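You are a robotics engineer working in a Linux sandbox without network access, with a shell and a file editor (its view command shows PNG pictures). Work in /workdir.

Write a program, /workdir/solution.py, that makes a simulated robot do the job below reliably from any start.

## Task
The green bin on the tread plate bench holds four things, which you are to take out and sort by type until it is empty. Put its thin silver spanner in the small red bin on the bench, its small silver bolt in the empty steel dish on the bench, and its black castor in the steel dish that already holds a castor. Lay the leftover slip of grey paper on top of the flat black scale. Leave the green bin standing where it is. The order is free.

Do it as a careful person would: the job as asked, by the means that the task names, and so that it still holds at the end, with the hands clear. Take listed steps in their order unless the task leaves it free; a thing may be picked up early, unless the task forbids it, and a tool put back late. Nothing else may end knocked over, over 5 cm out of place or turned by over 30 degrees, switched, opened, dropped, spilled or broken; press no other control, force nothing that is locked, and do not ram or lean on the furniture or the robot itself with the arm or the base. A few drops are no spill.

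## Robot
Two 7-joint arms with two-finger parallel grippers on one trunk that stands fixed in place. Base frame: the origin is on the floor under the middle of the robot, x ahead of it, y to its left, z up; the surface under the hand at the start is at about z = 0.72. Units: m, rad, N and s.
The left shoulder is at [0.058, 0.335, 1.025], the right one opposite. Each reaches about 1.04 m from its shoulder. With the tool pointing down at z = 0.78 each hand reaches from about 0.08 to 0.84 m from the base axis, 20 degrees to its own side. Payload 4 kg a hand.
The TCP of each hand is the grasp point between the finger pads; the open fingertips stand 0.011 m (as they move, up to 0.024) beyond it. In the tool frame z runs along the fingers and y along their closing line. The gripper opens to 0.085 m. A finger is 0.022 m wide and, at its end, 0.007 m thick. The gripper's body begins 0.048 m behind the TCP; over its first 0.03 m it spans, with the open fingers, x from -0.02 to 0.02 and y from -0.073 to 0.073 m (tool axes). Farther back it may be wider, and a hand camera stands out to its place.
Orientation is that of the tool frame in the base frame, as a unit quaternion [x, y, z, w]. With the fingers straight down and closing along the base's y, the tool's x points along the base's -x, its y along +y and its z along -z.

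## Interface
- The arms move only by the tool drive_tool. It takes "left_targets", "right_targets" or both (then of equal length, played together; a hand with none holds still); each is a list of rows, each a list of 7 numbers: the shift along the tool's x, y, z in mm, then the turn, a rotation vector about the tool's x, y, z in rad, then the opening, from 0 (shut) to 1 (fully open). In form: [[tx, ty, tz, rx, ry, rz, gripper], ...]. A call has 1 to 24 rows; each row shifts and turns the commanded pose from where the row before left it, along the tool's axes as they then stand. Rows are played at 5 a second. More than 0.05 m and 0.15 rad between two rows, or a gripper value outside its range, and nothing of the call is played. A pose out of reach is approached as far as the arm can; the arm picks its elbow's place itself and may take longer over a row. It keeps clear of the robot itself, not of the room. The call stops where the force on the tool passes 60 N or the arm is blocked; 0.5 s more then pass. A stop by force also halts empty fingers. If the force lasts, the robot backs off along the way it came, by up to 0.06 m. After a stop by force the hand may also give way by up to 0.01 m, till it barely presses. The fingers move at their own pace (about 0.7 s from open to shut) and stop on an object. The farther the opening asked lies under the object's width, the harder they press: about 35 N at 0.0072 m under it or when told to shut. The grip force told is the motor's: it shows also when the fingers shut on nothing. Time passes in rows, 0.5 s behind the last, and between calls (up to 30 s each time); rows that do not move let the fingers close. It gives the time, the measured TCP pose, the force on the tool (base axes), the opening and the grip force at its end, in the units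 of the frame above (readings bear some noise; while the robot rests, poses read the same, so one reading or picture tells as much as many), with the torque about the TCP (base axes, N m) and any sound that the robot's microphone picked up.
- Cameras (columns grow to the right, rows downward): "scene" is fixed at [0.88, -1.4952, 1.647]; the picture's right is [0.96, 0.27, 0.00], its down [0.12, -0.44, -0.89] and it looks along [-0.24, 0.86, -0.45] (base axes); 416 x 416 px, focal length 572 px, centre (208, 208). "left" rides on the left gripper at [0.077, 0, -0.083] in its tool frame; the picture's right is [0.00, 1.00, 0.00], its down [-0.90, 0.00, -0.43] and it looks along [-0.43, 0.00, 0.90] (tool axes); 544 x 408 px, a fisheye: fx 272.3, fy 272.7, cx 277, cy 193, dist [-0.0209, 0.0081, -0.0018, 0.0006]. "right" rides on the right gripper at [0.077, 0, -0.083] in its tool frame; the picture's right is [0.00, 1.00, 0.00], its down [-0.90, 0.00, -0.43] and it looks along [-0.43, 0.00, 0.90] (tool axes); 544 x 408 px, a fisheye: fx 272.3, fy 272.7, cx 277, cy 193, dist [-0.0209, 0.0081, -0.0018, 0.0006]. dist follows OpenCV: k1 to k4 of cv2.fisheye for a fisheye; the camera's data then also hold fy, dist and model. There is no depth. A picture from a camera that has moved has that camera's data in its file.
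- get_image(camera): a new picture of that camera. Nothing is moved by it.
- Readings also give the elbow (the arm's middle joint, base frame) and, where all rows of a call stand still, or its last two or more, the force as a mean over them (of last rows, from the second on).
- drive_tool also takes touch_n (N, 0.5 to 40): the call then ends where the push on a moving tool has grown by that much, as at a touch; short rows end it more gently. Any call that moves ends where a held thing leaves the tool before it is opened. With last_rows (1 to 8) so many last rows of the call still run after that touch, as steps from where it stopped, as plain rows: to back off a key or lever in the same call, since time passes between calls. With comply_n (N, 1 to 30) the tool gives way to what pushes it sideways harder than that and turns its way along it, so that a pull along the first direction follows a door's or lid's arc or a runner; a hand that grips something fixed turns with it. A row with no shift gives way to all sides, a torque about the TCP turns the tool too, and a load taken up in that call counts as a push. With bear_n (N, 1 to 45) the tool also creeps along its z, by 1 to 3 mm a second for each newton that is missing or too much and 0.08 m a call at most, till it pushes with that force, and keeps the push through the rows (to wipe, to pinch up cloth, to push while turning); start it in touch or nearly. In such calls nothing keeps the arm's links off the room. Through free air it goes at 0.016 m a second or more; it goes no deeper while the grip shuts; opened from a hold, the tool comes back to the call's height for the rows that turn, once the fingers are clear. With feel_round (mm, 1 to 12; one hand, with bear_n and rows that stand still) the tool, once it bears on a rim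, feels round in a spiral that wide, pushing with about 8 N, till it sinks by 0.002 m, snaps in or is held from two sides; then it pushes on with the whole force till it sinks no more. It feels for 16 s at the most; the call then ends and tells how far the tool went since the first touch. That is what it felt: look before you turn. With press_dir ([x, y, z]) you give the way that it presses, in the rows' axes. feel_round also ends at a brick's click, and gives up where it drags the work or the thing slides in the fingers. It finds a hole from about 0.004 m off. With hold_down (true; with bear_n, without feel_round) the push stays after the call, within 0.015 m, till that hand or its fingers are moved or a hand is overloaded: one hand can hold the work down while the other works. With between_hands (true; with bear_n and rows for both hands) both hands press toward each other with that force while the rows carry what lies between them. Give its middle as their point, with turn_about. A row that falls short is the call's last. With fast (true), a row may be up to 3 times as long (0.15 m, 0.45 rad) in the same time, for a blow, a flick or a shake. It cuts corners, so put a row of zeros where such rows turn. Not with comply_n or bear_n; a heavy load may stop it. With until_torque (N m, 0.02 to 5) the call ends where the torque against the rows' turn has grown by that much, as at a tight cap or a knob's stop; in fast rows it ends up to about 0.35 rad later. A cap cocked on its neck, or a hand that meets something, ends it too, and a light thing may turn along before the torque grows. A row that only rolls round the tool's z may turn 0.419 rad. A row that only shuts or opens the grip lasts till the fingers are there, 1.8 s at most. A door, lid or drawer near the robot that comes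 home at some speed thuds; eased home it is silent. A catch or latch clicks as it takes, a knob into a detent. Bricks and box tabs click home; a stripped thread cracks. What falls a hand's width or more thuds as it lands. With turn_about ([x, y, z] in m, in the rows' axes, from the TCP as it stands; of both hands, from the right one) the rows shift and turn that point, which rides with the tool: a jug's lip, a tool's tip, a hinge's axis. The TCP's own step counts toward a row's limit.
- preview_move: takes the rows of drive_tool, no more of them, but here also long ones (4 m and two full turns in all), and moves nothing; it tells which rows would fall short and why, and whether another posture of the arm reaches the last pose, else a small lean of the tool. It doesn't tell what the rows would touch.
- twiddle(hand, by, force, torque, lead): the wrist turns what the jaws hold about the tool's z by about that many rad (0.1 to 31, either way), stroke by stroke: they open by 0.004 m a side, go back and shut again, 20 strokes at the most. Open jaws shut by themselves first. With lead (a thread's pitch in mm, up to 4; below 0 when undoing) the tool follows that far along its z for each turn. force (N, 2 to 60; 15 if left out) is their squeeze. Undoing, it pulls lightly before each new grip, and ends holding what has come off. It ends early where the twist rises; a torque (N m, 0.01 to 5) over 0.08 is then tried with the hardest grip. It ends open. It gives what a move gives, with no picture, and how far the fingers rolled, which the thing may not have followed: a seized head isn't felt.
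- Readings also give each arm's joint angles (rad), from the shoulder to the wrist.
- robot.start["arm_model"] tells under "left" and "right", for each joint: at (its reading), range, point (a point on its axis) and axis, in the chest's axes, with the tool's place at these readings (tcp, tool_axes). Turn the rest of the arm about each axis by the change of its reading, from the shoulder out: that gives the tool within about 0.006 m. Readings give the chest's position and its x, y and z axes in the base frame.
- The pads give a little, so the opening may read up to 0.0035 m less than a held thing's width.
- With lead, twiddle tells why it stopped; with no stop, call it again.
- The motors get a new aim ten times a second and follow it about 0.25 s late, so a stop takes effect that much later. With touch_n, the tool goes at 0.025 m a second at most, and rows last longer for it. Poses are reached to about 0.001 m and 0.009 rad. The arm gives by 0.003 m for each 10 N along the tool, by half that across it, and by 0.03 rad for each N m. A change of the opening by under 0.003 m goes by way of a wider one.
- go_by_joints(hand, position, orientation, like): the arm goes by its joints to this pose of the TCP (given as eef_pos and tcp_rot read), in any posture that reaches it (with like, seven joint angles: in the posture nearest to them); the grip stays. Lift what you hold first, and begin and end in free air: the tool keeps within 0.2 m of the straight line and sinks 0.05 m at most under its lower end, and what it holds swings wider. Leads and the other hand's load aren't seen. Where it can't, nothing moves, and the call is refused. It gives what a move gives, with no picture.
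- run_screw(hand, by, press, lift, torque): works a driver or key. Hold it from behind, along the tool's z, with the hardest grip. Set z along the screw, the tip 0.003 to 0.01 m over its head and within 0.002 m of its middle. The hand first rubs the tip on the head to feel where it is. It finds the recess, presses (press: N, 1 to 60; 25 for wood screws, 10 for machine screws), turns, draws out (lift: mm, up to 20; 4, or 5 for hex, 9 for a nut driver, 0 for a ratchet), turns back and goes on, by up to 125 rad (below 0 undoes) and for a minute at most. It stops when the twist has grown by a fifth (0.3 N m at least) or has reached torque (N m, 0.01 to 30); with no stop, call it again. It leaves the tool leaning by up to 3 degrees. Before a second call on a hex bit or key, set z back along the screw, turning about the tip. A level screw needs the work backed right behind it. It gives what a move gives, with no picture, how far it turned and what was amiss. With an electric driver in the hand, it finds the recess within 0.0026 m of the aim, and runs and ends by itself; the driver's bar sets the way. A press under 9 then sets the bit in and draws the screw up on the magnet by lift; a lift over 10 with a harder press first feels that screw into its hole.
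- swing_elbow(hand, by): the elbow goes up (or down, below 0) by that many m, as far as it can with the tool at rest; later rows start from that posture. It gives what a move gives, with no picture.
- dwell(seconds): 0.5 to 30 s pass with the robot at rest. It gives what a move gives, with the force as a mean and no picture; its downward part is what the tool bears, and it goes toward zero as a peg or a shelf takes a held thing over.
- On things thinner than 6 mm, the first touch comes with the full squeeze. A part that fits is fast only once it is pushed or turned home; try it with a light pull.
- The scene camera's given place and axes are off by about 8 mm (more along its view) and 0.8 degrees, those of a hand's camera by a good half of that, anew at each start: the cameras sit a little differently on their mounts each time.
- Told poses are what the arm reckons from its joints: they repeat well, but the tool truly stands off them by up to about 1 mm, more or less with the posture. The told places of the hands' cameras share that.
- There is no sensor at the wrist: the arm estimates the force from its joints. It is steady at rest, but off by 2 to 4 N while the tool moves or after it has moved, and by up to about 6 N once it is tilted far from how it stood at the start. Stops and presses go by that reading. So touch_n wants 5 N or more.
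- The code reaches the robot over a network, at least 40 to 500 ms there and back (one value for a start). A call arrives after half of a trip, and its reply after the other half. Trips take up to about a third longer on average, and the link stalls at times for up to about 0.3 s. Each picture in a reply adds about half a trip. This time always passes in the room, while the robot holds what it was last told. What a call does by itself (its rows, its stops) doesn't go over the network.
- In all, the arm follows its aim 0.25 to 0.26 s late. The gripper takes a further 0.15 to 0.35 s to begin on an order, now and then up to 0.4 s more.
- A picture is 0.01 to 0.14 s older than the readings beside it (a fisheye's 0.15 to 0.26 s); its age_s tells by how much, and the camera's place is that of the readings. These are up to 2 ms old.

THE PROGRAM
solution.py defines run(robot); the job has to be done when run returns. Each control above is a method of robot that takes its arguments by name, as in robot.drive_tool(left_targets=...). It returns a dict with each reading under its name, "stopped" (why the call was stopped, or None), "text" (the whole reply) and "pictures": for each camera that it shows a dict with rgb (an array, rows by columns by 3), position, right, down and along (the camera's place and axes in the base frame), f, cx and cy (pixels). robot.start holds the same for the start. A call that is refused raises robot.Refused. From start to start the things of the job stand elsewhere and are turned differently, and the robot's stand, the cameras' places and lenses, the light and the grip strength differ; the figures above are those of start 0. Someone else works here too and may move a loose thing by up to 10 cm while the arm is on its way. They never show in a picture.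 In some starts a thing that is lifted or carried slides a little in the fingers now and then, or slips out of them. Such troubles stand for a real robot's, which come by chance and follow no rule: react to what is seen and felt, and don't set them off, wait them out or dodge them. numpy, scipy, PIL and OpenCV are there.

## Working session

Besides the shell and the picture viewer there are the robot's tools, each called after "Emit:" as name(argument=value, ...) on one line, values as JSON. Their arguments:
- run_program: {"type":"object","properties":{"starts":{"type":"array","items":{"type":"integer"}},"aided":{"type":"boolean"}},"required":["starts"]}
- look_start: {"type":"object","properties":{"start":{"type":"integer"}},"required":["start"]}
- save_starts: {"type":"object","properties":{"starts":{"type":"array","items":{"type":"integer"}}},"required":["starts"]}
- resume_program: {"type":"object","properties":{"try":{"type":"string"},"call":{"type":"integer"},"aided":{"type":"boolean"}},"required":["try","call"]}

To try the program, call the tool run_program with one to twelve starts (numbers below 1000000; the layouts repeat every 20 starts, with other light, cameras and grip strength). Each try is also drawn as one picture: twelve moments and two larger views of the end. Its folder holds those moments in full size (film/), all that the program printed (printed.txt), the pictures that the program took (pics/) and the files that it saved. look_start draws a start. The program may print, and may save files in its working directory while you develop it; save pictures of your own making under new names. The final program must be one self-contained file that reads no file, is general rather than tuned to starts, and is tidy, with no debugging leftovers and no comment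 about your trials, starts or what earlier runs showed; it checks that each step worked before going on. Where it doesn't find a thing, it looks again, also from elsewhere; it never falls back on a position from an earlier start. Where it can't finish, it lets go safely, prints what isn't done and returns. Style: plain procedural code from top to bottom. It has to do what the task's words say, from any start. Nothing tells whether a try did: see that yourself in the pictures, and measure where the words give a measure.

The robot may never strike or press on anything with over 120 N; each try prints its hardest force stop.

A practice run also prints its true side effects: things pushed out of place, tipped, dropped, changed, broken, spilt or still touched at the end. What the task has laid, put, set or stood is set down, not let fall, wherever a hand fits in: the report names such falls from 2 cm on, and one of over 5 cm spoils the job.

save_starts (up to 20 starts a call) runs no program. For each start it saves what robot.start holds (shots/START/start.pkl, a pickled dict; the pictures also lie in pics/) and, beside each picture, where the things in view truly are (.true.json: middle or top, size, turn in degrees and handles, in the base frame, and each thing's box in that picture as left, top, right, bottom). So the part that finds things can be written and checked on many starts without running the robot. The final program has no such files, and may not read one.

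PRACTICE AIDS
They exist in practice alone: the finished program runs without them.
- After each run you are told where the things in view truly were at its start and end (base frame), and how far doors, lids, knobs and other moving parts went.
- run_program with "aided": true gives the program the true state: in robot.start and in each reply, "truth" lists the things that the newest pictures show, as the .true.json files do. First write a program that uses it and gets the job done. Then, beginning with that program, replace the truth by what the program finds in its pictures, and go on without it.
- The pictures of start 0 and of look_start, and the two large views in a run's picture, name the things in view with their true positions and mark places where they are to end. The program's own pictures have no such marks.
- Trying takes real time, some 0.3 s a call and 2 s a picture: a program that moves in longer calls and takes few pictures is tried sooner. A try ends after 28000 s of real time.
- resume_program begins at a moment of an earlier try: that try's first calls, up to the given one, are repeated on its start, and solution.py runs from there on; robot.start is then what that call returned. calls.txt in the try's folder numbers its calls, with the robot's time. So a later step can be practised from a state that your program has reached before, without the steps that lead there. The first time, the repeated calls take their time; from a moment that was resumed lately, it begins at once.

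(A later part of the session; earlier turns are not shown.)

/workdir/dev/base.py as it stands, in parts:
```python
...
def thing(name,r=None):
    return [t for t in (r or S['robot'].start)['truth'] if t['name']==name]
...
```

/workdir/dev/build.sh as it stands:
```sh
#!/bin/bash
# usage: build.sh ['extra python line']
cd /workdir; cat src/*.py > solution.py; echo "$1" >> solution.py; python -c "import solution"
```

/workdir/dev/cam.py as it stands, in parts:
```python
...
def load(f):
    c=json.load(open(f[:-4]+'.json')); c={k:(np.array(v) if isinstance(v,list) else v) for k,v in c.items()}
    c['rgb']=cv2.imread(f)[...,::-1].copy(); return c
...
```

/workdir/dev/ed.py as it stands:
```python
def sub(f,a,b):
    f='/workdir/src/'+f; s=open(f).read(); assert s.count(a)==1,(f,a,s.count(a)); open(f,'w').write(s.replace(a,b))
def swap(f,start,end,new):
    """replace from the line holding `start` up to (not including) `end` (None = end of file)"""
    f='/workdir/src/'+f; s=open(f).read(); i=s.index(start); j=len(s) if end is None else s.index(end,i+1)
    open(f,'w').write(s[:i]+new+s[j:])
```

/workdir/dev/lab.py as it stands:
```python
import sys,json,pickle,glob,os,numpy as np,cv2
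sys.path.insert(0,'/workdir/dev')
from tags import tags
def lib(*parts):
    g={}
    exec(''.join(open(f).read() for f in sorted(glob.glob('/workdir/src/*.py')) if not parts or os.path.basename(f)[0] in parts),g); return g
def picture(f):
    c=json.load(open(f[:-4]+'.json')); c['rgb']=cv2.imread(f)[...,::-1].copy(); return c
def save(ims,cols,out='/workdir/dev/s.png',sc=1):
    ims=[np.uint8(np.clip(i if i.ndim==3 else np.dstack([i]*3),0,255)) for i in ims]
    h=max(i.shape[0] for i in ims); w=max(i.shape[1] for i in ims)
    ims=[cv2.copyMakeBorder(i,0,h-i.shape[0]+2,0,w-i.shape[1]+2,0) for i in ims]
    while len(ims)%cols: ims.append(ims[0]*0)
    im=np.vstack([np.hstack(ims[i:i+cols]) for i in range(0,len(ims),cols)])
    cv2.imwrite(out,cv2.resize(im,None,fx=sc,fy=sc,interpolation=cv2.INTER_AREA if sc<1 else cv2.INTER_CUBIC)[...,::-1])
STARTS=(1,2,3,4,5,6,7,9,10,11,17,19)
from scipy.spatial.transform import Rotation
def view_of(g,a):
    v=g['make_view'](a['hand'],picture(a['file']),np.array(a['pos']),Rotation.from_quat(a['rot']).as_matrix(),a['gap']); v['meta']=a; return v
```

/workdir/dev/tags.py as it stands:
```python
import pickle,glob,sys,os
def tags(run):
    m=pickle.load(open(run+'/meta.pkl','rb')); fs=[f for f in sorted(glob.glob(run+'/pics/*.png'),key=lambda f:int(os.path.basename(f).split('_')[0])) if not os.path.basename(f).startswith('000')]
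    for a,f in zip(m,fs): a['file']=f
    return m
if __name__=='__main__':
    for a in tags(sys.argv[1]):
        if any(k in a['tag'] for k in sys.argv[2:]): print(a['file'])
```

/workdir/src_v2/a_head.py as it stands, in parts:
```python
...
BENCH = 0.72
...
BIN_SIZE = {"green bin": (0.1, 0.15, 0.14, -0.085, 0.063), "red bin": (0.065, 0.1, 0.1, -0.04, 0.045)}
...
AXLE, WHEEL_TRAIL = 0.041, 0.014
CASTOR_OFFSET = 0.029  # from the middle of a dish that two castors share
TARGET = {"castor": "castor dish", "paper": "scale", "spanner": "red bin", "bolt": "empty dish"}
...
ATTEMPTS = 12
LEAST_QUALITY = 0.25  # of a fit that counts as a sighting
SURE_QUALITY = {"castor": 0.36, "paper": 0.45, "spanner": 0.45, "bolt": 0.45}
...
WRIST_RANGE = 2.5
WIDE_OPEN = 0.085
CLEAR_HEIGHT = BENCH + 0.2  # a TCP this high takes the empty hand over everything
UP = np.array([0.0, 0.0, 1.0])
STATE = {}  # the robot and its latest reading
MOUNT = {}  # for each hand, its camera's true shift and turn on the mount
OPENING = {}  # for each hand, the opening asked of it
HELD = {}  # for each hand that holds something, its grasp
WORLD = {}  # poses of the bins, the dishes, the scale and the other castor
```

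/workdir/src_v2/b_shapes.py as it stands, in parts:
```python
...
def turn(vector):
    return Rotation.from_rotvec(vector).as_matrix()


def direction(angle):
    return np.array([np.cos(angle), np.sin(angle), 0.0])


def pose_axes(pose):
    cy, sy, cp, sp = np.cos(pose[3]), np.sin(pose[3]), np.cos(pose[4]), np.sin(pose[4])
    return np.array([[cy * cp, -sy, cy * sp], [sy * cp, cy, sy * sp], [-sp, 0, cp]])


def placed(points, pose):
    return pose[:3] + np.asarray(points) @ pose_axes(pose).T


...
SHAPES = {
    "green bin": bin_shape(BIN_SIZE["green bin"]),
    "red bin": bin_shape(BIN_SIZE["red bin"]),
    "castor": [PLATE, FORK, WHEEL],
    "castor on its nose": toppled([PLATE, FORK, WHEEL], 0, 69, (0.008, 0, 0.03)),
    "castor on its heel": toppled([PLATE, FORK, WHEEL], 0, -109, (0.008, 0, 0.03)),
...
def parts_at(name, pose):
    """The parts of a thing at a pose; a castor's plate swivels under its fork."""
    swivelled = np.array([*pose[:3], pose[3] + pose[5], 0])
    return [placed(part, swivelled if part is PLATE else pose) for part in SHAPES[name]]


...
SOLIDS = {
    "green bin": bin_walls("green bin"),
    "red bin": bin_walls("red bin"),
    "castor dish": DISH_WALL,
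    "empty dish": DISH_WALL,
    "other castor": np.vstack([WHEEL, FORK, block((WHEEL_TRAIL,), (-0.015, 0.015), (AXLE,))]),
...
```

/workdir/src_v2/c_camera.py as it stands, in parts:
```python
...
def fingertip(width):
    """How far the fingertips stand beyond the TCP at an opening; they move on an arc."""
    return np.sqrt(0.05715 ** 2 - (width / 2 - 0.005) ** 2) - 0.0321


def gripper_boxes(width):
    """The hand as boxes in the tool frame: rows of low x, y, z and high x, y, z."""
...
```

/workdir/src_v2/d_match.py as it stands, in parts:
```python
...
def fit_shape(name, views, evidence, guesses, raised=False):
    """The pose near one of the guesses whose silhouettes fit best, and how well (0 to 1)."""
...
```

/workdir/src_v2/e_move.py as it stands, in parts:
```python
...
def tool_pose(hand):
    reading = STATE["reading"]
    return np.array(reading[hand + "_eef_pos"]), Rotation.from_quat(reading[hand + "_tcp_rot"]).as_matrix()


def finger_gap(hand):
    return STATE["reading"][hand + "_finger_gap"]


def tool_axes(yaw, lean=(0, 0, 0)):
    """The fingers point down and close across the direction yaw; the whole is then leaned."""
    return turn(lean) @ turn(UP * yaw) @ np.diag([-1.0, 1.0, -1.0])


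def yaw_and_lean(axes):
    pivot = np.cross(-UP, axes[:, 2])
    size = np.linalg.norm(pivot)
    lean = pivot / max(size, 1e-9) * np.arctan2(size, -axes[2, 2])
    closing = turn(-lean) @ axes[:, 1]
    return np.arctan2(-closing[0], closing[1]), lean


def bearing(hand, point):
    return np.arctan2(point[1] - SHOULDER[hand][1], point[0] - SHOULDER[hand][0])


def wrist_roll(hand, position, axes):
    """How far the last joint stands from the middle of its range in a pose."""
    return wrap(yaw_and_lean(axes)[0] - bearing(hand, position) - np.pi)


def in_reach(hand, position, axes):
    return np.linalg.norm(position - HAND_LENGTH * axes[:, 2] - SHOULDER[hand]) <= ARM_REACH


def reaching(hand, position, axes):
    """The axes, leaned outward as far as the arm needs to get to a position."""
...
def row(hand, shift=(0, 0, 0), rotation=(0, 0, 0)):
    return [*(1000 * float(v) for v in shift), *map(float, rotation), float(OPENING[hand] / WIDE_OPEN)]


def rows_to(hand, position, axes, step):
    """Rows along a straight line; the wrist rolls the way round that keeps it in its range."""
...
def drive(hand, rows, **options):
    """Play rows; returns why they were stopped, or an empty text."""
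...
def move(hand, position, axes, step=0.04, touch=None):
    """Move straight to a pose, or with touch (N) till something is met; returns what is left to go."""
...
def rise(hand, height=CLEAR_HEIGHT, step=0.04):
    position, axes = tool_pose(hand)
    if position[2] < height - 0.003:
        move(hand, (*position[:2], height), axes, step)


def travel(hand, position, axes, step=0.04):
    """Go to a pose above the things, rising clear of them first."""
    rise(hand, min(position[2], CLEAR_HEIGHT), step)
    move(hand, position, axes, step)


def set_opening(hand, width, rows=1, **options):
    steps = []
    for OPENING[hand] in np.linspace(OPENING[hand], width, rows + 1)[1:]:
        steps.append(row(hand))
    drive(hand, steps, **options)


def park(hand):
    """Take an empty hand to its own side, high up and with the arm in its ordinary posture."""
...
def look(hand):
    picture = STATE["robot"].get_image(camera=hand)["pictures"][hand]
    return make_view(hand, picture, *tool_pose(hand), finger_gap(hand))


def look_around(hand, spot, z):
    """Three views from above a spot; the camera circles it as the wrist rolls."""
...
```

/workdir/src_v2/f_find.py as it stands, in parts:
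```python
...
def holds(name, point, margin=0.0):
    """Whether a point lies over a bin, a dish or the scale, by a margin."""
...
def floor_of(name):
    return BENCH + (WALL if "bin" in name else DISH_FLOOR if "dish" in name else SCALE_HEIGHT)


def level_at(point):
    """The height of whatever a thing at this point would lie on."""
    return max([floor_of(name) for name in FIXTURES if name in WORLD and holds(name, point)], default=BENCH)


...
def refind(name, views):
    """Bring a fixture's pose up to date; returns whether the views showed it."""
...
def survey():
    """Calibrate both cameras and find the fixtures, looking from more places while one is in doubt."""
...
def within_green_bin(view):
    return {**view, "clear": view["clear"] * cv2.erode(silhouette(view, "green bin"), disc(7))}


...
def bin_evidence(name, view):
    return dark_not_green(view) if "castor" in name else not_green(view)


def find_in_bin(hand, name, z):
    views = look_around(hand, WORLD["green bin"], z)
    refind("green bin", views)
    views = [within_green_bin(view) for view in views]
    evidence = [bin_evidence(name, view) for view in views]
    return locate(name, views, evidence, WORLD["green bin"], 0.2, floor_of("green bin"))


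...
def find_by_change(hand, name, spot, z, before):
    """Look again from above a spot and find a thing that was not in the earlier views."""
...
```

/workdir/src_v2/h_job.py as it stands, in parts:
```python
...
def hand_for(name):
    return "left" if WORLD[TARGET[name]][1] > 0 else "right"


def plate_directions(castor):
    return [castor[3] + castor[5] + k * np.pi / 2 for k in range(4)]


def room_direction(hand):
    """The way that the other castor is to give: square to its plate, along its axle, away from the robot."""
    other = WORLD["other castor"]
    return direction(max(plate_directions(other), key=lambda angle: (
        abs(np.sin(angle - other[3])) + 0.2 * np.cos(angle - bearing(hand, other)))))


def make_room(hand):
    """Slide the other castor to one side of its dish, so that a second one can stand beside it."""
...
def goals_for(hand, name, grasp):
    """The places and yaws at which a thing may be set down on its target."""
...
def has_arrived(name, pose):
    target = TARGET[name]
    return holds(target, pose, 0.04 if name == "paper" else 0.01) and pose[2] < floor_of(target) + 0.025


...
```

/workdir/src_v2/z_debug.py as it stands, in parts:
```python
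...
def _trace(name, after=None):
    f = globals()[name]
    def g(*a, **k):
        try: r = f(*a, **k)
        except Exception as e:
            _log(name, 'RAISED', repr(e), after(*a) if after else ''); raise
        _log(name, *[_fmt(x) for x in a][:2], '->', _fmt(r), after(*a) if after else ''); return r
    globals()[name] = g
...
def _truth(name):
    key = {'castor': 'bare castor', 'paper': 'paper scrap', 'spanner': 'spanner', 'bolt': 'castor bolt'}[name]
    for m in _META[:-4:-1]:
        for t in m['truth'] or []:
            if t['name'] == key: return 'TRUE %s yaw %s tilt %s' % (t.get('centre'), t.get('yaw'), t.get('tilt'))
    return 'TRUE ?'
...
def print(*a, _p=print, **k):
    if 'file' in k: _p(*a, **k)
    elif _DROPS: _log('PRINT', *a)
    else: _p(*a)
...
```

```bash
cd /workdir && sed -i "s#f='/workdir/src/'+f;#f='/workdir/src/'+f.replace('.py','')+'.py';#" dev/ed.py && python dev/edit1.py && cat > src/g_grasp.py <<'EOF'


# ---------------------------------------------------------------- picking and placing

def obstacles(near, without=None):
    """Points on the walls and the other castor around a place."""
    points = np.vstack([placed(SOLIDS[name], WORLD[name]) for name in SOLIDS if name in WORLD and name != without])
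    return points[np.linalg.norm(points[:, :2] - near[:2], axis=1) < 0.2]


def clearance(points, position, axes, width):
    local, boxes = ((points - position) @ axes)[:, None], gripper_boxes(width)
    outside = np.maximum(boxes[:, :3] - local, local - boxes[:, 3:]).max(2)
    return outside.min(initial=1.0)


def grips(shape, failures):
    """Ways to take a thing: the fingertips' spot in its own frame, the tool's turn, the width, a cost.

    A castor is taken by its wheel; one that has fallen, or keeps escaping, is taken whole.
    """
    if shape == "castor" and failures % 3 < 2:
        return [((WHEEL_TRAIL, 0, AXLE - 0.018), 0, 0.036, 0),
                ((WHEEL_TRAIL, 0, AXLE - 0.008), np.pi / 2, 0.052, 0.006)]
    if "castor" in shape:
        return [((x, 0, 0), 0, 0.06, abs(x) / 20) for x in (0, 0.01, -0.01)] + [((0, 0, 0), np.pi / 2, 0.068, 0.006)]
    if "spanner" in shape:
        return [((x, 0, 0), 0, 0.015, abs(x) / 15) for x in (0.004, 0.018, -0.012, 0.032, -0.028)]
    if shape == "bolt":
        return [((0, 0, 0), 0, 0.012, 0), ((0, 0, 0), np.pi / 2, 0.022, 0.003),
                ((0, 0, 0), 0.6, 0.02, 0.002), ((0, 0, 0), -0.6, 0.02, 0.002)]
    return [((x, y, 0), np.pi / 2, 0, abs(y) / 10) for x in (-0.03, 0.03) for y in (0, -0.016, 0.016)]


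def grasp_options(hand, shape, pose, failed):
    """The grasps in reach, each with a cost; one that has failed costs more.

    The tool may lean about its closing line. It can also open wide and stand to one side of a flat
    thing, which the fingers then sweep along, or tilt sideways over a castor's wheel.
    """
    leans, options = (0, -0.17, 0.17, -0.35, 0.35, -0.52, 0.52), []
    sides = (0, -0.01, 0.01, -0.02, 0.02, -0.029, 0.029) if shape == "bolt" or "spanner" in shape else (0,)
    for spot, yaw, width, base_cost in grips(shape, len(failed)):
        low = spot[2] == 0
        tilts = (0,) if low else (0, -0.06, 0.06, -0.12, 0.12, -0.2, 0.2)
        for flip, lean, tilt, side, spare in product((0, np.pi), leans, tilts, sides, (0.018, 0.011)):
            square = pose_axes(pose) @ tool_axes(yaw + flip) @ turn((0, lean, 0))
            axes, opening = square @ turn((tilt, 0, 0)), width + 2 * abs(side) + spare
            pad = np.array([-0.008 * np.sign(lean) * low, 0, fingertip(width)])
            position = placed(spot, pose) + side * axes[:, 1] - axes @ pad
            roll = abs(wrist_roll(hand, position, axes))
            if roll > WRIST_RANGE or opening > WIDE_OPEN or not in_reach(hand, position, axes):
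                continue
            cost = base_cost + 0.008 * abs(lean) + 0.015 * abs(tilt) + 0.04 * abs(side) + 0.0002 * roll
            cost += 0.5 * (0.018 - spare) if shape != "paper" else float(spare < 0.018)
            cost += 0.001 * sum(np.linalg.norm(old["position"] - position) < 0.005
                                and np.vdot(old["axes"], axes) > 2.98 for old in failed)
            options.append((cost, {
                "shape": shape, "pose": pose, "position": position, "axes": axes, "width": width,
                "opening": opening, "low": low, "turn": square.T @ pose_axes(pose),
                "shift": pad - square.T @ pose_axes(pose) @ spot}))
    return sorted(options, key=lambda option: option[0])


def plan_grasp(hand, shape, pose, failed=(), without=None):
    """The grasp that keeps the hand clearest of the walls at the least cost, or None."""
    points, best, best_score = obstacles(pose, without), None, -0.1
    for cost, grasp in grasp_options(hand, shape, pose, failed):
        if 0.009 - cost <= best_score:
            break
        sink = grasp["axes"][:, 2] * (fingertip(grasp["width"]) - fingertip(grasp["opening"]))
        room = clearance(points, grasp["position"] + sink, grasp["axes"], grasp["opening"])
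        if room > 0.002 and min(room, 0.009) - cost > best_score:
            best, best_score = grasp, min(room, 0.009) - cost
    return best


def come_down(hand, position, axes, opening):
    """Bring the empty hand down to a pose from straight above it."""
    rise(hand)
    OPENING[hand] = opening
    move(hand, (*position[:2], max(CLEAR_HEIGHT, position[2] + 0.1)), axes)
    if move(hand, position, axes, step=0.02, touch=9) > 0.006:
        raise RuntimeError("the hand met something on its way down")


def touch_down(hand, depth):
    """Lower the hand gently by up to a depth; returns whether it met something."""
    position, axes = tool_pose(hand)
    move(hand, position - UP * depth, axes, step=0.004, touch=5)
    return bool(STATE["reading"]["stopped"])


def sweep(hand, width):
    """Narrow the fingers while their tips skim the floor, drawing the hand back as they lengthen."""
    rows = [row(hand, (0, 0, -0.001))]
    for narrower in np.linspace(OPENING[hand], width, 12)[1:]:
        longer = fingertip(narrower) - fingertip(OPENING[hand])
        OPENING[hand] = narrower
        rows.append(row(hand, (0, 0, -longer)))
    drive(hand, rows)


def check_in_place(hand, grasp):
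    """With the fingers round a thing in the green bin, see that it is still where it was found."""
    shape, expected = grasp["shape"], grasp["pose"]
    if shape not in ("castor", "paper", "spanner") or not holds("green bin", expected):
        return
    view = within_green_bin(look(hand))
    guesses = [np.array([*placed((x, 0, 0), expected), *expected[3:]]) for x in (0, -0.02, 0.02, -0.04, 0.04)]
    pose, quality = fit_shape(shape, [view], [bin_evidence(shape, view)], guesses)
    if quality < 0.3 or np.linalg.norm(pose[:2] - expected[:2]) > 0.008:
        raise RuntimeError("it is no longer where it was seen")


def shut(hand, grasp):
    """Shut the fingers and see by their gap that they have the thing."""
    set_opening(hand, 0)
    least, most = HELD_GAP[grasp["shape"].split()[0]]
    if not grasp["low"]:
        least, most = grasp["width"] - 0.014, grasp["width"] + 0.006
    if not least < finger_gap(hand) < most:
        raise RuntimeError("the fingers did not close on it as they should")
    HELD[hand] = {**grasp, "empty": min(least, 0.002)}


def take(hand, grasp, check=True):
    """Bring the fingers down round a thing and shut them on it; for a low grasp they feel for the floor."""
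    come_down(hand, grasp["position"] + UP * 0.006 * grasp["low"], grasp["axes"], grasp["opening"])
    sink = fingertip(grasp["width"]) - fingertip(grasp["opening"])
    on_floor = grasp["low"] and touch_down(hand, 0.016 + sink)
    if check:
        check_in_place(hand, grasp)
    if on_floor and sink > 0.002:
        sweep(hand, grasp["width"] + 0.006)
        touch_down(hand, 0.006)
    if on_floor:
        drive(hand, [row(hand)] * 2, bear_n=7)
        set_opening(hand, 0, rows=4, bear_n=7)
    shut(hand, grasp)


def nudge(hand, shape, pose):
    """Draw a thing away from the walls that keep the hand off it, under the shut fingertips."""
    points, options = obstacles(pose), []
    ways = [0.04 * direction(angle) for angle in np.arange(16) * np.pi / 8]
    way = max(ways, key=lambda way: np.linalg.norm((points - pose[:3] - way)[:, :2], axis=1).min(initial=1.0))
    top = np.vstack(SHAPES[shape])[:, 2].max()
    along = (0, 0.03, -0.03, 0.058, -0.072) if "spanner" in shape else (WHEEL_TRAIL * (shape == "castor"),)
    for x, yaw, lean in product(along, np.arange(16) * np.pi / 8, (0, -0.2, 0.2, -0.35, 0.35, -0.5, 0.5)):
        axes = tool_axes(yaw) @ turn((0, lean, 0))
        position = placed((x, 0, top), pose) - axes @ [-0.009 * np.sign(lean), 0, fingertip(0)]
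        if abs(wrist_roll(hand, position, axes)) < WRIST_RANGE and in_reach(hand, position, axes):
            room = min(clearance(points, position + share * way, axes, 0) for share in (0, 1))
            options.append((min(room, 0.005) - 0.004 * abs(lean) - 0.02 * abs(x), room, position, axes))
    _, room, position, axes = max(options, key=lambda option: option[0], default=(0, -1, None, None))
    if room < -0.002:
        raise RuntimeError("there is no room for the hand")
    come_down(hand, position + UP * 0.008, axes, 0)
    if touch_down(hand, 0.03):
        rows = [row(hand)] * 2 + rows_to(hand, tool_pose(hand)[0] + way, axes, 0.004)
        drive(hand, rows, bear_n=7, press_dir=(-axes[2]).tolist())
    rise(hand)


def carry_height(grasp):
    """The TCP height at which a held thing passes over the green bin's walls."""
    lowest = np.vstack(parts_at(grasp["shape"], grasp["pose"]))[:, 2].min()
    sag = 0.06 if grasp["shape"] == "paper" else 0.015 if "castor" in grasp["shape"] else 0
    return max(CLEAR_HEIGHT, BENCH + BIN_SIZE["green bin"][2] + 0.025 + grasp["position"][2] - lowest + sag)


def plan_set_down(hand, grasp, goals, without=None):
    """The hand's pose that puts the held thing at the handiest of some (place, yaw) goals."""
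    options = []
    for place, yaw in goals:
        axes = turn(UP * yaw) @ grasp["turn"].T
        for _ in range(3):
            axes = reaching(hand, place - axes @ grasp["shift"], axes)
        position = place - axes @ grasp["shift"]
        room = clearance(obstacles(place, without), position, axes, finger_gap(hand) + 0.01)
        roll = abs(wrist_roll(hand, position, axes))
        swing = abs(wrist_roll(hand, position, axes) - wrist_roll(hand, *tool_pose(hand)))
        cost = 0.02 * np.linalg.norm(yaw_and_lean(axes)[1]) + 0.0005 * swing + (roll > WRIST_RANGE)
        options.append((np.clip(room, 0, 0.008) - cost, position, axes))
    return max(options, key=lambda option: option[0])[1:]


def let_go(hand, by, rows=1):
    """Open the fingers by so much and lift the hand away."""
    HELD.pop(hand, None)
    OPENING[hand] = finger_gap(hand)
    set_opening(hand, min(finger_gap(hand) + by, WIDE_OPEN), rows)
    rise(hand, tool_pose(hand)[0][2] + 0.04, step=0.015)
    rise(hand)


def set_down(hand, grasp, position, axes):
    """Lower a held thing from above its place till it touches, and release it there."""
    name = grasp["shape"].split()[0]
    if tool_pose(hand)[0][2] > position[2] + 0.11:
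        move(hand, position + UP * 0.1, axes, step=0.025)
    goal = position + UP * (0.003 if name == "paper" else -0.008)
    for _ in range(2):
        left = move(hand, goal, axes, step=0.005, touch=5)
        if left < 0.015:
            break
    if left > 0.045:
        raise RuntimeError("it met something above its place")
    if name == "spanner" and left > 0.012:
        # The knuckles rest on a rim; they need some room to open.
        move(hand, tool_pose(hand)[0] + UP * 0.003, axes)
    let_go(hand, RELEASE[name], 4 if name == "paper" else 1)


def wind_up(hand):
    """After a failed step, leave the hand empty and above everything; a load goes back where it was."""
    try:
        if hand in HELD:
            grasp = HELD[hand]
            travel(hand, (*grasp["position"][:2], carry_height(grasp)), grasp["axes"], step=0.025)
            set_down(hand, grasp, grasp["position"], grasp["axes"])
            return
    except RuntimeError:
        if hand in HELD:
            touch_down(hand, tool_pose(hand)[0][2] - BENCH - 0.01)
    let_go(hand, 0.012)
EOF
cat > dev/edit2.py <<'EOF'
import sys; sys.path.insert(0, 'dev')
from ed import sub, swap
sub('a_head', '''
SIDE = {''', '''HELD_GAP = {"castor": (0.012, 0.08), "paper": (0.0006, 0.003), "spanner": (0.003, 0.018), "bolt": (0.0045, 0.024)}
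RELEASE = {"castor": 0.011, "paper": 0.032, "spanner": 0.006, "bolt": 0.014}  # how far the fingers open to let go

SIDE = {''')
swap('f_find', 'def find_thing(', 'def find_other_castor', '''def has_arrived(name, pose):
    """Whether a thing lies well within its target, and is not propped up on it."""
    target = TARGET[name]
    lies = name == "castor" or pose[2] < floor_of(target) + 0.025
    return lies and holds(target, pose, 0.04 if name == "paper" else 0.01)


def find_thing(hand, name, references, near, attempt, delivered):
    """Look for a thing in the green bin and where references were taken, nearest places first.

    Returns the quality, shape and pose of the best fit; the shape is None if nothing fits.
    """
    best = (LEAST_QUALITY, None, None)
    places = [(WORLD["green bin"][:2], BENCH + 0.21, None), *references]
    places.sort(key=lambda place: np.linalg.norm(place[0] - near[:2]))
    for spot, z, before in places + [(None, BENCH + (0.17, 0.27)[attempt % 2], None)]:
        found = find_by_change(hand, name, spot, z, before) if before else find_in_bin(hand, name, z)
        best = max(best, found, key=lambda fit: fit[0])
        if best[0] > SURE_QUALITY[name] or delivered and best[1] and has_arrived(name, best[2]):
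            break
    return best


''')
swap('h_job', 'def goals_for(', None, '''def goals_for(hand, name, grasp):
    """The places and yaws at which a thing may be set down on its target."""
    target = WORLD[TARGET[name]]
    place = np.array([*target[:2], floor_of(TARGET[name])])
    if name == "castor" and "other castor" in WORLD:
        # The plates stand square to each other; a wheel may trail outward, a fallen castor lies alongside.
        away, least = room_direction(hand), -1.5 if grasp["shape"] == "castor" else -0.5
        yaws = [yaw - grasp["pose"][5] for yaw in plate_directions(WORLD["other castor"])]
        return [(place - CASTOR_OFFSET * away, yaw) for yaw in yaws if least < direction(yaw) @ away < 0.71]
    if name == "castor":
        place -= CASTOR_OFFSET * direction(bearing(hand, place))
    if name == "paper":
        place += 0.015 * direction(target[3] + np.pi / 2)
    count = 2 if name in ("paper", "spanner") else 8
    return [(place, target[3] + np.pi / 2 + 2 * np.pi * k / count) for k in range(count)]


def deliver(hand, name, grasp):
    """Lift the held thing, see once more where its target stands, and set the thing down there."""
    height, target = carry_height(grasp), TARGET[name]
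    if name == "paper":
        # The pinched fold takes up part of the sheet, and the rest droops toward the fingers.
        grasp["shift"][1] *= 0.45
    rise(hand, height, step=0.025)
    position, axes = plan_set_down(hand, grasp, goals_for(hand, name, grasp))
    for aside, higher in ((0 if name == "spanner" else 0.055, 0), (0.02, 0.06)):
        move(hand, (*(WORLD[target][:2] - aside * axes[:2, 0]), height + higher), axes)
        if refind(target, [look(hand)]):
            break
    position, axes = plan_set_down(hand, grasp, goals_for(hand, name, grasp))
    move(hand, (*position[:2], height), axes, step=0.03)
    set_down(hand, grasp, position, axes)


def take_references(hand, target):
    """Pictures of a target and of the way to it; they show later where a thing has come to lie."""
    start, end, references = WORLD["green bin"][:2], WORLD[target][:2], []
    count = round(np.linalg.norm(end - start) / 0.17)
    for spot in np.linspace(end, start, max(count, 1), endpoint=False):
        z = BENCH + (0.26 if references else 0.22)
        references.append((spot, z, look_around(hand, spot, z)))
    refind(target, references[0][2])
    return references


def sort_out(hand, name):
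    """Take one thing from the green bin to where it belongs; returns whether it got there."""
    if name == "castor":
        make_room(hand)
    references = take_references(hand, TARGET[name])
    near, delivered, unseen, failed = WORLD["green bin"], False, 0, []
    for attempt in range(ATTEMPTS):
        try:
            quality, shape, pose = find_thing(hand, name, references, near, attempt, delivered)
            if shape is None:
                unseen += 1
                if delivered or unseen == 3:
                    return delivered
                raise RuntimeError("it is not seen")
            if has_arrived(name, pose):
                return True
            grasp = plan_grasp(hand, shape, pose, failed)
            if holds(TARGET[name], pose, 0.01) and name != "paper" and (grasp is None or len(failed) > 1):
                return True
            if grasp is None:
                if quality < SURE_QUALITY[name] and pose[2] > level_at(pose) + 0.005:
                    raise RuntimeError("it is not seen clearly")
                nudge(hand, shape, pose)
            else:
                stayed = any(np.linalg.norm(old["pose"][:2] - pose[:2]) < 0.005 for old in failed)
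                failed.append(grasp)
                take(hand, grasp, check=not stayed)
                delivered, failed = False, []
                deliver(hand, name, grasp)
                delivered = True
            near = tool_pose(hand)[0]
        except RuntimeError as trouble:
            print(f"{name}: {trouble}")
            near = HELD[hand]["position"] if hand in HELD else tool_pose(hand)[0]
            wind_up(hand)
    return delivered


def run(robot):
    STATE.update(robot=robot, reading=robot.start)
    undone = list(TARGET)
    try:
        for hand in SIDE:
            MOUNT[hand], OPENING[hand] = np.zeros(6), WIDE_OPEN
            park(hand)
        survey()
        # What one thing hinders in the first round is free in the second.
        for name in list(TARGET) * 2:
            if name in undone and "green bin" in WORLD and TARGET[name] in WORLD:
                hand = "left" if WORLD[TARGET[name]][1] > 0 else "right"
                if sort_out(hand, name):
                    undone.remove(name)
                park(hand)
    except (RuntimeError, robot.Refused) as trouble:
        print(f"stopped: {trouble}")
        for hand in list(HELD):
            wind_up(hand)
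    print("not done: " + ", ".join(undone) if undone else "all four things are sorted")
''')
swap('h_job', 'def hand_for(', 'def plate_directions', '')
EOF
python dev/edit2.py && dev/build.sh; cat dev/t10.py; ls runs/*
```

```text
# replay every find_in_bin / find_by_change of some runs offline: t10.py name run[:from-to] ...
import sys,time; sys.path.insert(0,'/workdir/dev')
from lab import *
g=lib(*'abcdefgh'); name=sys.argv[1]
key={'castor':'bare castor','paper':'paper scrap','spanner':'spanner','bolt':'castor bolt'}[name]
for spec in sys.argv[2:]:
    run,ids=spec.split(':'); m=tags('runs/'+run)
    for i in map(int,ids.split(',')):
        g['MOUNT'].update(m[i]['mount']); g['WORLD'].clear(); g['WORLD'].update(m[min(i+3,len(m)-1)]['world'])
        A=[view_of(g,a) for a in m[i:i+3]]; t=time.time()
        if 'find_in_bin' in m[i]['tag']:
            g['look_around']=lambda *a: A; r=g['find_in_bin'](m[i]['hand'],name,0); w='bin'
        else:
            b=[k for k,a in enumerate(m[:i]) if ('take_references' in a['tag'] or a['tag'].startswith('look_around/sort_out')) and a['hand']==m[i]['hand'] and np.linalg.norm(np.subtract(a['pos'],m[i]['pos']))<0.005 and abs(np.dot(a['rot'],m[i]['rot']))>0.999][-1]
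            g['look_around']=lambda *a: A; r=g['find_by_change'](m[i]['hand'],name,np.array(m[i]['pos'][:2]),0,[view_of(g,a) for a in m[b:b+3]]); w='chg'
        tr=[t_ for a in m[i:i+3] for t_ in a['truth'] or [] if t_['name']==key][:1]
        print(run[-7:],i,w,np.round(m[i]['pos'][:2],2),'q %.2f'%r[0],r[1],np.round(r[2][:3],3),np.degrees(g['wrap'](r[2][3:5])).round(),'| true',[(x['centre'],x.get('yaw'),x.get('tilt')) for x in tr],'%.0fs'%(time.time()-t))
runs/002_start0:
calls.txt
film
film.png
pics
printed.txt
solution.py

runs/003_start0:
calls.txt
film
film.png
pics
printed.txt
solution.py

runs/004_start0:
calls.txt
film
film.png
pics
printed.txt
solution.py

runs/005_start0:
calls.txt
film
film.png
pics
printed.txt
solution.py

runs/005_start13:
calls.txt
film
film.png
pics
printed.txt
solution.py

runs/005_start8:
calls.txt
film
film.png
pics
printed.txt
solution.py

runs/006_start0:
calls.txt
film
film.png
log.txt
pics
printed.txt
solution.py

runs/006_start13:
calls.txt
film
film.png
log.txt
pics
printed.txt
solution.py

runs/006_start8:
calls.txt
film
film.png
log.txt
pics
printed.txt
solution.py

runs/007_start1:
calls.txt
film
film.png
log.txt
meta.pkl
pics
printed.txt
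solution.py

runs/007_start10:
calls.txt
film
film.png
log.txt
meta.pkl
pics
printed.txt
solution.py

runs/007_start11:
calls.txt
film
film.png
log.txt
meta.pkl
pics
printed.txt
solution.py

runs/007_start17:
calls.txt
film
film.png
log.txt
meta.pkl
pics
printed.txt
solution.py

runs/007_start19:
calls.txt
film
film.png
log.txt
meta.pkl
pics
printed.txt
solution.py

runs/007_start2:
calls.txt
film
film.png
log.txt
meta.pkl
pics
printed.txt
solution.py

runs/007_start3:
calls.txt
film
film.png
log.txt
meta.pkl
pics
printed.txt
solution.py

runs/007_start4:
calls.txt
film
film.png
log.txt
meta.pkl
pics
printed.txt
solution.py

runs/007_start5:
calls.txt
film
film.png
log.txt
meta.pkl
pics
printed.txt
solution.py

runs/007_start6:
calls.txt
film
film.png
log.txt
meta.pkl
pics
printed.txt
solution.py

runs/007_start7:
calls.txt
film
film.png
log.txt
meta.pkl
pics
printed.txt
solution.py

runs/007_start9:
calls.txt
film
film.png
log.txt
meta.pkl
pics
printed.txt
solution.py

runs/008_start17:
calls.txt
film
film.png
log.txt
meta.pkl
pics
printed.txt
solution.py

runs/008_start9:
calls.txt
film
film.png
log.txt
meta.pkl
pics
printed.txt
solution.py

runs/009_start1:
calls.txt
film
film.png
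log.txt
meta.pkl
pics
printed.txt
solution.py

runs/009_start4:
calls.txt
film
film.png
log.txt
meta.pkl
pics
printed.txt
solution.py

runs/010_start21:
calls.txt
film
film.png
log.txt
meta.pkl
pics
printed.txt
solution.py

runs/010_start22:
calls.txt
film
film.png
log.txt
meta.pkl
pics
printed.txt
solution.py

runs/010_start23:
calls.txt
film
film.png
log.txt
meta.pkl
pics
printed.txt
solution.py

runs/010_start26:
calls.txt
film
film.png
log.txt
meta.pkl
pics
printed.txt
solution.py

runs/010_start29:
calls.txt
film
film.png
log.txt
meta.pkl
pics
printed.txt
solution.py

runs/010_start37:
calls.txt
film
film.png
log.txt
meta.pkl
pics
printed.txt
solution.py

runs/011_start43:
calls.txt
film
film.png
log.txt
meta.pkl
pics
printed.txt
solution.py

runs/011_start45:
calls.txt
film
film.png
log.txt
meta.pkl
pics
printed.txt
solution.py

runs/012_start21:
calls.txt
film
film.png
log.txt
meta.pkl
pics
printed.txt
solution.py

runs/012_start43:
calls.txt
film
film.png
log.txt
meta.pkl
pics
printed.txt
solution.py
```

```bash
cd /workdir && python - <<'EOF'
import sys; sys.path.insert(0, 'dev')
from ed import sub, swap
sub('h_job', '''            grasp = plan_grasp(hand, shape, pose, failed)
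''', '''            delivered = delivered and quality < SURE_QUALITY[name]
            grasp = plan_grasp(hand, shape, pose, failed)
''')
sub('z_debug', "_trace('find_thing', lambda h, n, *a: _truth(n))", "_trace('find_thing', lambda h, n, *a: _truth(n))") if False else None
EOF
dev/build.sh && python dev/tags.py runs/010_start22 2>/dev/null | head -5; python - <<'EOF'
import pickle
m=pickle.load(open('/workdir/runs/010_start22/meta.pkl','rb'))
last=None
for i,a in enumerate(m):
    if a['tag']!=last: print(i,a['tag'],a['hand'])
    last=a['tag']
EOF
```

```text
0 look_around/survey/run/run/<module> left
12 look_around/make_room/sort_out/run left
18 look_around/sort_out/run/run left
24 look_around/bin_views/find_in_bin/sort_out left
27 check_in_place/take/sort_out left
28 deliver/sort_out/run left
29 look_around/find_by_change/sort_out/run left
32 look_around/sort_out/run/run left
38 look_around/bin_views/find_in_bin/sort_out left
41 check_in_place/take/sort_out left
42 deliver/sort_out/run left
43 look_around/find_by_change/sort_out/run left
46 look_around/sort_out/run/run right
52 look_around/bin_views/find_in_bin/sort_out right
55 check_in_place/take/sort_out right
56 deliver/sort_out/run right
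57 look_around/find_by_change/sort_out/run right
60 look_around/sort_out/run/run right
66 look_around/bin_views/find_in_bin/sort_out right
69 deliver/sort_out/run right
70 look_around/find_by_change/sort_out/run right
```

Emit:
run_program(starts=[20,27,28,30,31,32,33,34,35,36,38,39], aided=true)

```text
start 20: the program ran to its end; ended at 545 s after 228 calls; force stops 0; side effects: none; picture: runs/013_start20/film.png
truly, at the start (base frame, m): bare castor middle [0.476, 0.101, 0.726], turned -89.0 degrees; steel parts dish middle [0.75, 0.37, 0.741], turned -90.0 degrees; spanner middle [0.55, 0.075, 0.728], turned -90.0 degrees; small red spares bin middle [0.519, -0.36, 0.77], turned 93.0 degrees; castor bolt middle [0.485, 0.024, 0.728], turned -90.0 degrees; steel parts dish middle [0.514, -0.119, 0.741], turned 92.0 degrees; paper scrap middle [0.505, 0.19, 0.724], its own corners [[0.513, 0.26, 0.724], [0.439, 0.166, 0.724], [0.498, 0.119, 0.724], [0.572, 0.214, 0.724]], 100% lying open; kitchen scale middle [0.487, 0.492, 0.729], turned -84.0 degrees; kitchen scale tare button middle [0.407, 0.429, 0.739], slid to -0.0 (shut 0.0, open 0.002); far brake castor wheel middle [0.747, 0.356, 0.775], turned to 0.1 degrees (shut 0.0, open 360.0); bare castor wheel middle [0.476, 0.087, 0.765], turned to -0.5 degrees (shut 0.0, open 360.0); far brake castor fork middle [0.749, 0.365, 0.756], turned to -12.6 degrees (shut 0.0, open 360.0); bare castor fork middle [0.476, 0.096, 0.746], turned to -1.3 degrees (shut 0.0, open 360.0); far brake castor pedal middle [0.743, 0.336, 0.746], turned to -0.0 degrees (shut 0.0, open 24.0); far brake castor middle [0.75, 0.37, 0.736], turned -90.0 degrees; large green spares bin middle [0.505, 0.12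, 0.79], turned 0.0 degrees
truly, at the end (base frame, m): bare castor middle [0.721, 0.372, 0.736], turned -92.0 degrees; steel parts dish middle [0.75, 0.37, 0.741], turned -90.0 degrees; spanner middle [0.517, -0.36, 0.728], turned -177.0 degrees; small red spares bin middle [0.519, -0.359, 0.77], turned 93.0 degrees; castor bolt middle [0.515, -0.121, 0.738], turned -90.0 degrees; steel parts dish middle [0.514, -0.119, 0.741], turned 92.0 degrees; paper scrap middle [0.53, 0.494, 0.742], its own corners [[0.584, 0.536, 0.738], [0.476, 0.528, 0.738], [0.482, 0.453, 0.738], [0.589, 0.461, 0.738]], 96% lying open; kitchen scale middle [0.487, 0.492, 0.729], turned -84.0 degrees; kitchen scale tare button middle [0.407, 0.429, 0.739], slid to -0.0 (shut 0.0, open 0.002); bare castor wheel middle [0.72, 0.358, 0.775], turned to -1.9 degrees (shut 0.0, open 360.0); bagged castor middle [0.7, -0.372, 0.745], turned 90.0 degrees; bare castor fork middle [0.721, 0.367, 0.756], turned to -1.1 degrees (shut 0.0, open 360.0); large green spares bin middle [0.505, 0.12, 0.79], turned 0.0 degrees; near brake castor middle [0.667, -0.617, 0.745], turned 30.0 degrees; full polythene bag middle [0.713, -0.368, 0.74]; castor fork middle [0.719, -0.367, 0.74], turned to -1.5 degrees (shut 0.0, open 360.0)
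truly, parts that move: kitchen scale tare button slides from 0 (shut) to 2 (open) mm: -0 at the start, -0 to -0 on the way, -0 at the end; far brake castor wheel turns from 0 (shut) to 360 (open) degrees: 0.1 at the start, 0 to 0.1 on the way, 0.1 at the end; bare castor wheel turns from 0 (shut) to 360 (open) degrees: -0.5 at the start, -1.9 to -0.5 on the way, -1.9 at the end; far brake castor fork turns from 0 (shut) to 360 (open) degrees: -12.6 at the start, -12.6 to -11.4 on the way, -11.7 at the end; bare castor fork turns from 0 (shut) to 360 (open) degrees: -1.3 at the start, -1.3 to -0.4 on the way, -1.1 at the end; far brake castor pedal turns from 0 (shut) to 24 (open) degrees: -0 at the start, -0 to -0 on the way, -0 at the end; castor fork turns from 0 (shut) to 360 (open) degrees: -1.5 at the start, -1.9 to -1.2 on the way, -1.5 at the end; near brake castor fork turns from 0 (shut) to 360 (open) degrees: -12.6 at the start, -12.6 to -12.6 on the way, -12.6 at the end
all four things are sorted

start 27: the program ran to its end; ended at 544 s after 232 calls; force stops 0; side effects: none; picture: runs/013_start27/film.png
truly, at the start (base frame, m): bare castor middle [0.526, 0.001, 0.726], turned -89.0 degrees; steel parts dish middle [0.8, 0.27, 0.741], turned -90.0 degrees; spanner middle [0.6, -0.025, 0.728], turned -90.0 degrees; small red spares bin middle [0.506, -0.455, 0.77], turned -11.0 degrees; steel parts dish middle [0.57, -0.22, 0.741], turned -90.0 degrees; paper scrap middle [0.555, 0.09, 0.724], its own corners [[0.563, 0.16, 0.724], [0.489, 0.066, 0.724], [0.548, 0.019, 0.724], [0.622, 0.114, 0.724]], 100% lying open; kitchen scale middle [0.53, 0.359, 0.729], turned 162.0 degrees; bare castor wheel middle [0.526, -0.013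, 0.765], turned to -0.5 degrees (shut 0.0, open 360.0); kitchen scale tare button middle [0.505, 0.458, 0.739], slid to -0.0 (shut 0.0, open 0.002); bare castor fork middle [0.526, -0.004, 0.746], turned to -1.3 degrees (shut 0.0, open 360.0); large green spares bin middle [0.555, 0.02, 0.79], turned 0.0 degrees; far brake castor wheel middle [0.797, 0.256, 0.775], turned to 0.1 degrees (shut 0.0, open 360.0); far brake castor fork middle [0.799, 0.265, 0.756], turned to -12.6 degrees (shut 0.0, open 360.0); far brake castor pedal middle [0.793, 0.236, 0.746], turned to -0.0 degrees (shut 0.0, open 24.0); far brake castor middle [0.8, 0.27, 0.736], turned -90.0 degrees
truly, at the end (base frame, m): bare castor middle [0.769, 0.269, 0.736], turned -89.0 degrees; steel parts dish middle [0.8, 0.27, 0.741], turned -90.0 degrees; spanner middle [0.507, -0.459, 0.728], turned -100.0 degrees; small red spares bin middle [0.507, -0.455, 0.77], turned -11.0 degrees; castor bolt middle [0.569, -0.221, 0.738], turned -97.0 degrees; steel parts dish middle [0.57, -0.22, 0.741], turned -90.0 degrees; paper scrap middle [0.525, 0.345, 0.742], its own corners [[0.508, 0.411, 0.738], [0.473, 0.309, 0.738], [0.544, 0.284, 0.738], [0.579, 0.386, 0.738]], 97% lying open; kitchen scale middle [0.53, 0.359, 0.729], turned 162.0 degrees; kitchen scale tare button middle [0.505, 0.458, 0.739], slid to -0.0 (shut 0.0, open 0.002); bagged castor middle [0.75, -0.472, 0.745], turned 90.0 degrees
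truly, parts that move: bare castor wheel turns from 0 (shut) to 360 (open) degrees: -0.5 at the start, -1.9 to -0.5 on the way, -1.9 at the end; kitchen scale tare button slides from 0 (shut) to 2 (open) mm: -0 at the start, -0 to -0 on the way, -0 at the end; bare castor fork turns from 0 (shut) to 360 (open) degrees: -1.3 at the start, -4.6 to -1.3 on the way, -4.6 at the end; far brake castor wheel turns from 0 (shut) to 360 (open) degrees: 0.1 at the start, -1.6 to 0.1 on the way, -1.5 at the end; far brake castor fork turns from 0 (shut) to 360 (open) degrees: -12.6 at the start, -12.6 to -11.7 on the way, -11.7 at the end; far brake castor pedal turns from 0 (shut) to 24 (open) degrees: -0 at the start, -0 to -0 on the way, -0 at the end; castor wheel turns from 0 (shut) to 360 (open) degrees: -0.1 at the start, -0.4 to -0 on the way, -0.1 at the end; castor wheel turns from 0 (shut) to 360 (open) degrees: -0.4 at the start, -0.4 to -0.4 on the way, -0.4 at the end
all four things are sorted

start 28: the program ran to its end; ended at 539 s after 242 calls; force stops 0; side effects: none; picture: runs/013_start28/film.png
truly, at the start (base frame, m): bare castor middle [0.476, 0.101, 0.726], turned -89.0 degrees; steel parts dish middle [0.75, 0.37, 0.741], turned -90.0 degrees; spanner middle [0.55, 0.075, 0.728], turned -90.0 degrees; small red spares bin middle [0.513, -0.327, 0.77], turned -135.0 degrees; castor bolt middle [0.485, 0.024, 0.728], turned -90.0 degrees; steel parts dish middle [0.52, -0.12, 0.741], turned -90.0 degrees; paper scrap middle [0.505, 0.19, 0.724], its own corners [[0.513, 0.26, 0.724], [0.439, 0.166, 0.724], [0.498, 0.119, 0.724], [0.572, 0.214, 0.724]], 100% lying open; kitchen scale middle [0.481, 0.437, 0.729], turned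 145.0 degrees; bare castor wheel middle [0.476, 0.087, 0.765], turned to -0.5 degrees (shut 0.0, open 360.0); bare castor fork middle [0.476, 0.096, 0.746], turned to -1.3 degrees (shut 0.0, open 360.0); kitchen scale tare button middle [0.485, 0.539, 0.739], slid to -0.0 (shut 0.0, open 0.002); large green spares bin middle [0.505, 0.12, 0.79], turned 0.0 degrees; far brake castor wheel middle [0.747, 0.356, 0.775], turned to 0.1 degrees (shut 0.0, open 360.0); far brake castor fork middle [0.749, 0.365, 0.756], turned to -12.6 degrees (shut 0.0, open 360.0); far brake castor pedal middle [0.743, 0.336, 0.746], turned to -0.0 degrees (shut 0.0, open 24.0); far brake castor middle [0.75, 0.37, 0.736], turned -90.0 degrees
truly, at the end (base frame, m): bare castor middle [0.721, 0.373, 0.736], turned -91.0 degrees; steel parts dish middle [0.75, 0.37, 0.741], turned -90.0 degrees; spanner middle [0.516, -0.328, 0.728], turned -45.0 degrees; small red spares bin middle [0.513, -0.327, 0.77], turned -135.0 degrees; castor bolt middle [0.521, -0.124, 0.738], turned -93.0 degrees; steel parts dish middle [0.52, -0.12, 0.741], turned -90.0 degrees; paper scrap middle [0.482, 0.441, 0.742], its own corners [[0.484, 0.509, 0.738], [0.422, 0.42, 0.738], [0.484, 0.378, 0.738], [0.545, 0.467, 0.738]], 97% lying open; kitchen scale middle [0.481, 0.437, 0.729], turned 145.0 degrees; kitchen scale tare button middle [0.485, 0.539, 0.739], slid to -0.0 (shut 0.0, open 0.002); bare castor wheel middle [0.721, 0.359, 0.775], turned to -2.3 degrees (shut 0.0, open 360.0); bagged castor middle [0.7, -0.372, 0.745], turned 90.0 degrees; bare castor fork middle [0.721, 0.368, 0.756], turned to 2.2 degrees (shut 0.0, open 360.0); large green spares bin middle [0.505, 0.12, 0.79], turned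 0.0 degrees; near brake castor middle [0.667, -0.617, 0.745], turned 30.0 degrees; full polythene bag middle [0.713, -0.368, 0.74]; castor fork middle [0.719, -0.367, 0.74], turned to -1.5 degrees (shut 0.0, open 360.0)
truly, parts that move: bare castor wheel turns from 0 (shut) to 360 (open) degrees: -0.5 at the start, -2.3 to -0.5 on the way, -2.3 at the end; bare castor fork turns from 0 (shut) to 360 (open) degrees: -1.3 at the start, -1.3 to 2.3 on the way, 2.2 at the end; kitchen scale tare button slides from 0 (shut) to 2 (open) mm: -0 at the start, -0 to -0 on the way, -0 at the end; far brake castor wheel turns from 0 (shut) to 360 (open) degrees: 0.1 at the start, -0.2 to 0.1 on the way, -0.2 at the end; far brake castor fork turns from 0 (shut) to 360 (open) degrees: -12.6 at the start, -12.6 to -11.9 on the way, -11.9 at the end; far brake castor pedal turns from 0 (shut) to 24 (open) degrees: -0 at the start, -0 to -0 on the way, -0 at the end; castor fork turns from 0 (shut) to 360 (open) degrees: -1.2 at the start, -1.9 to -1.2 on the way, -1.5 at the end; near brake castor fork turns from 0 (shut) to 360 (open) degrees: -12.6 at the start, -12.6 to -12.6 on the way, -12.6 at the end
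spanner: it is no longer where it was seen
all four things are sorted

start 30: the program ran to its end; ended at 535 s after 232 calls; force stops 0; side effects: none; picture: runs/013_start30/film.png
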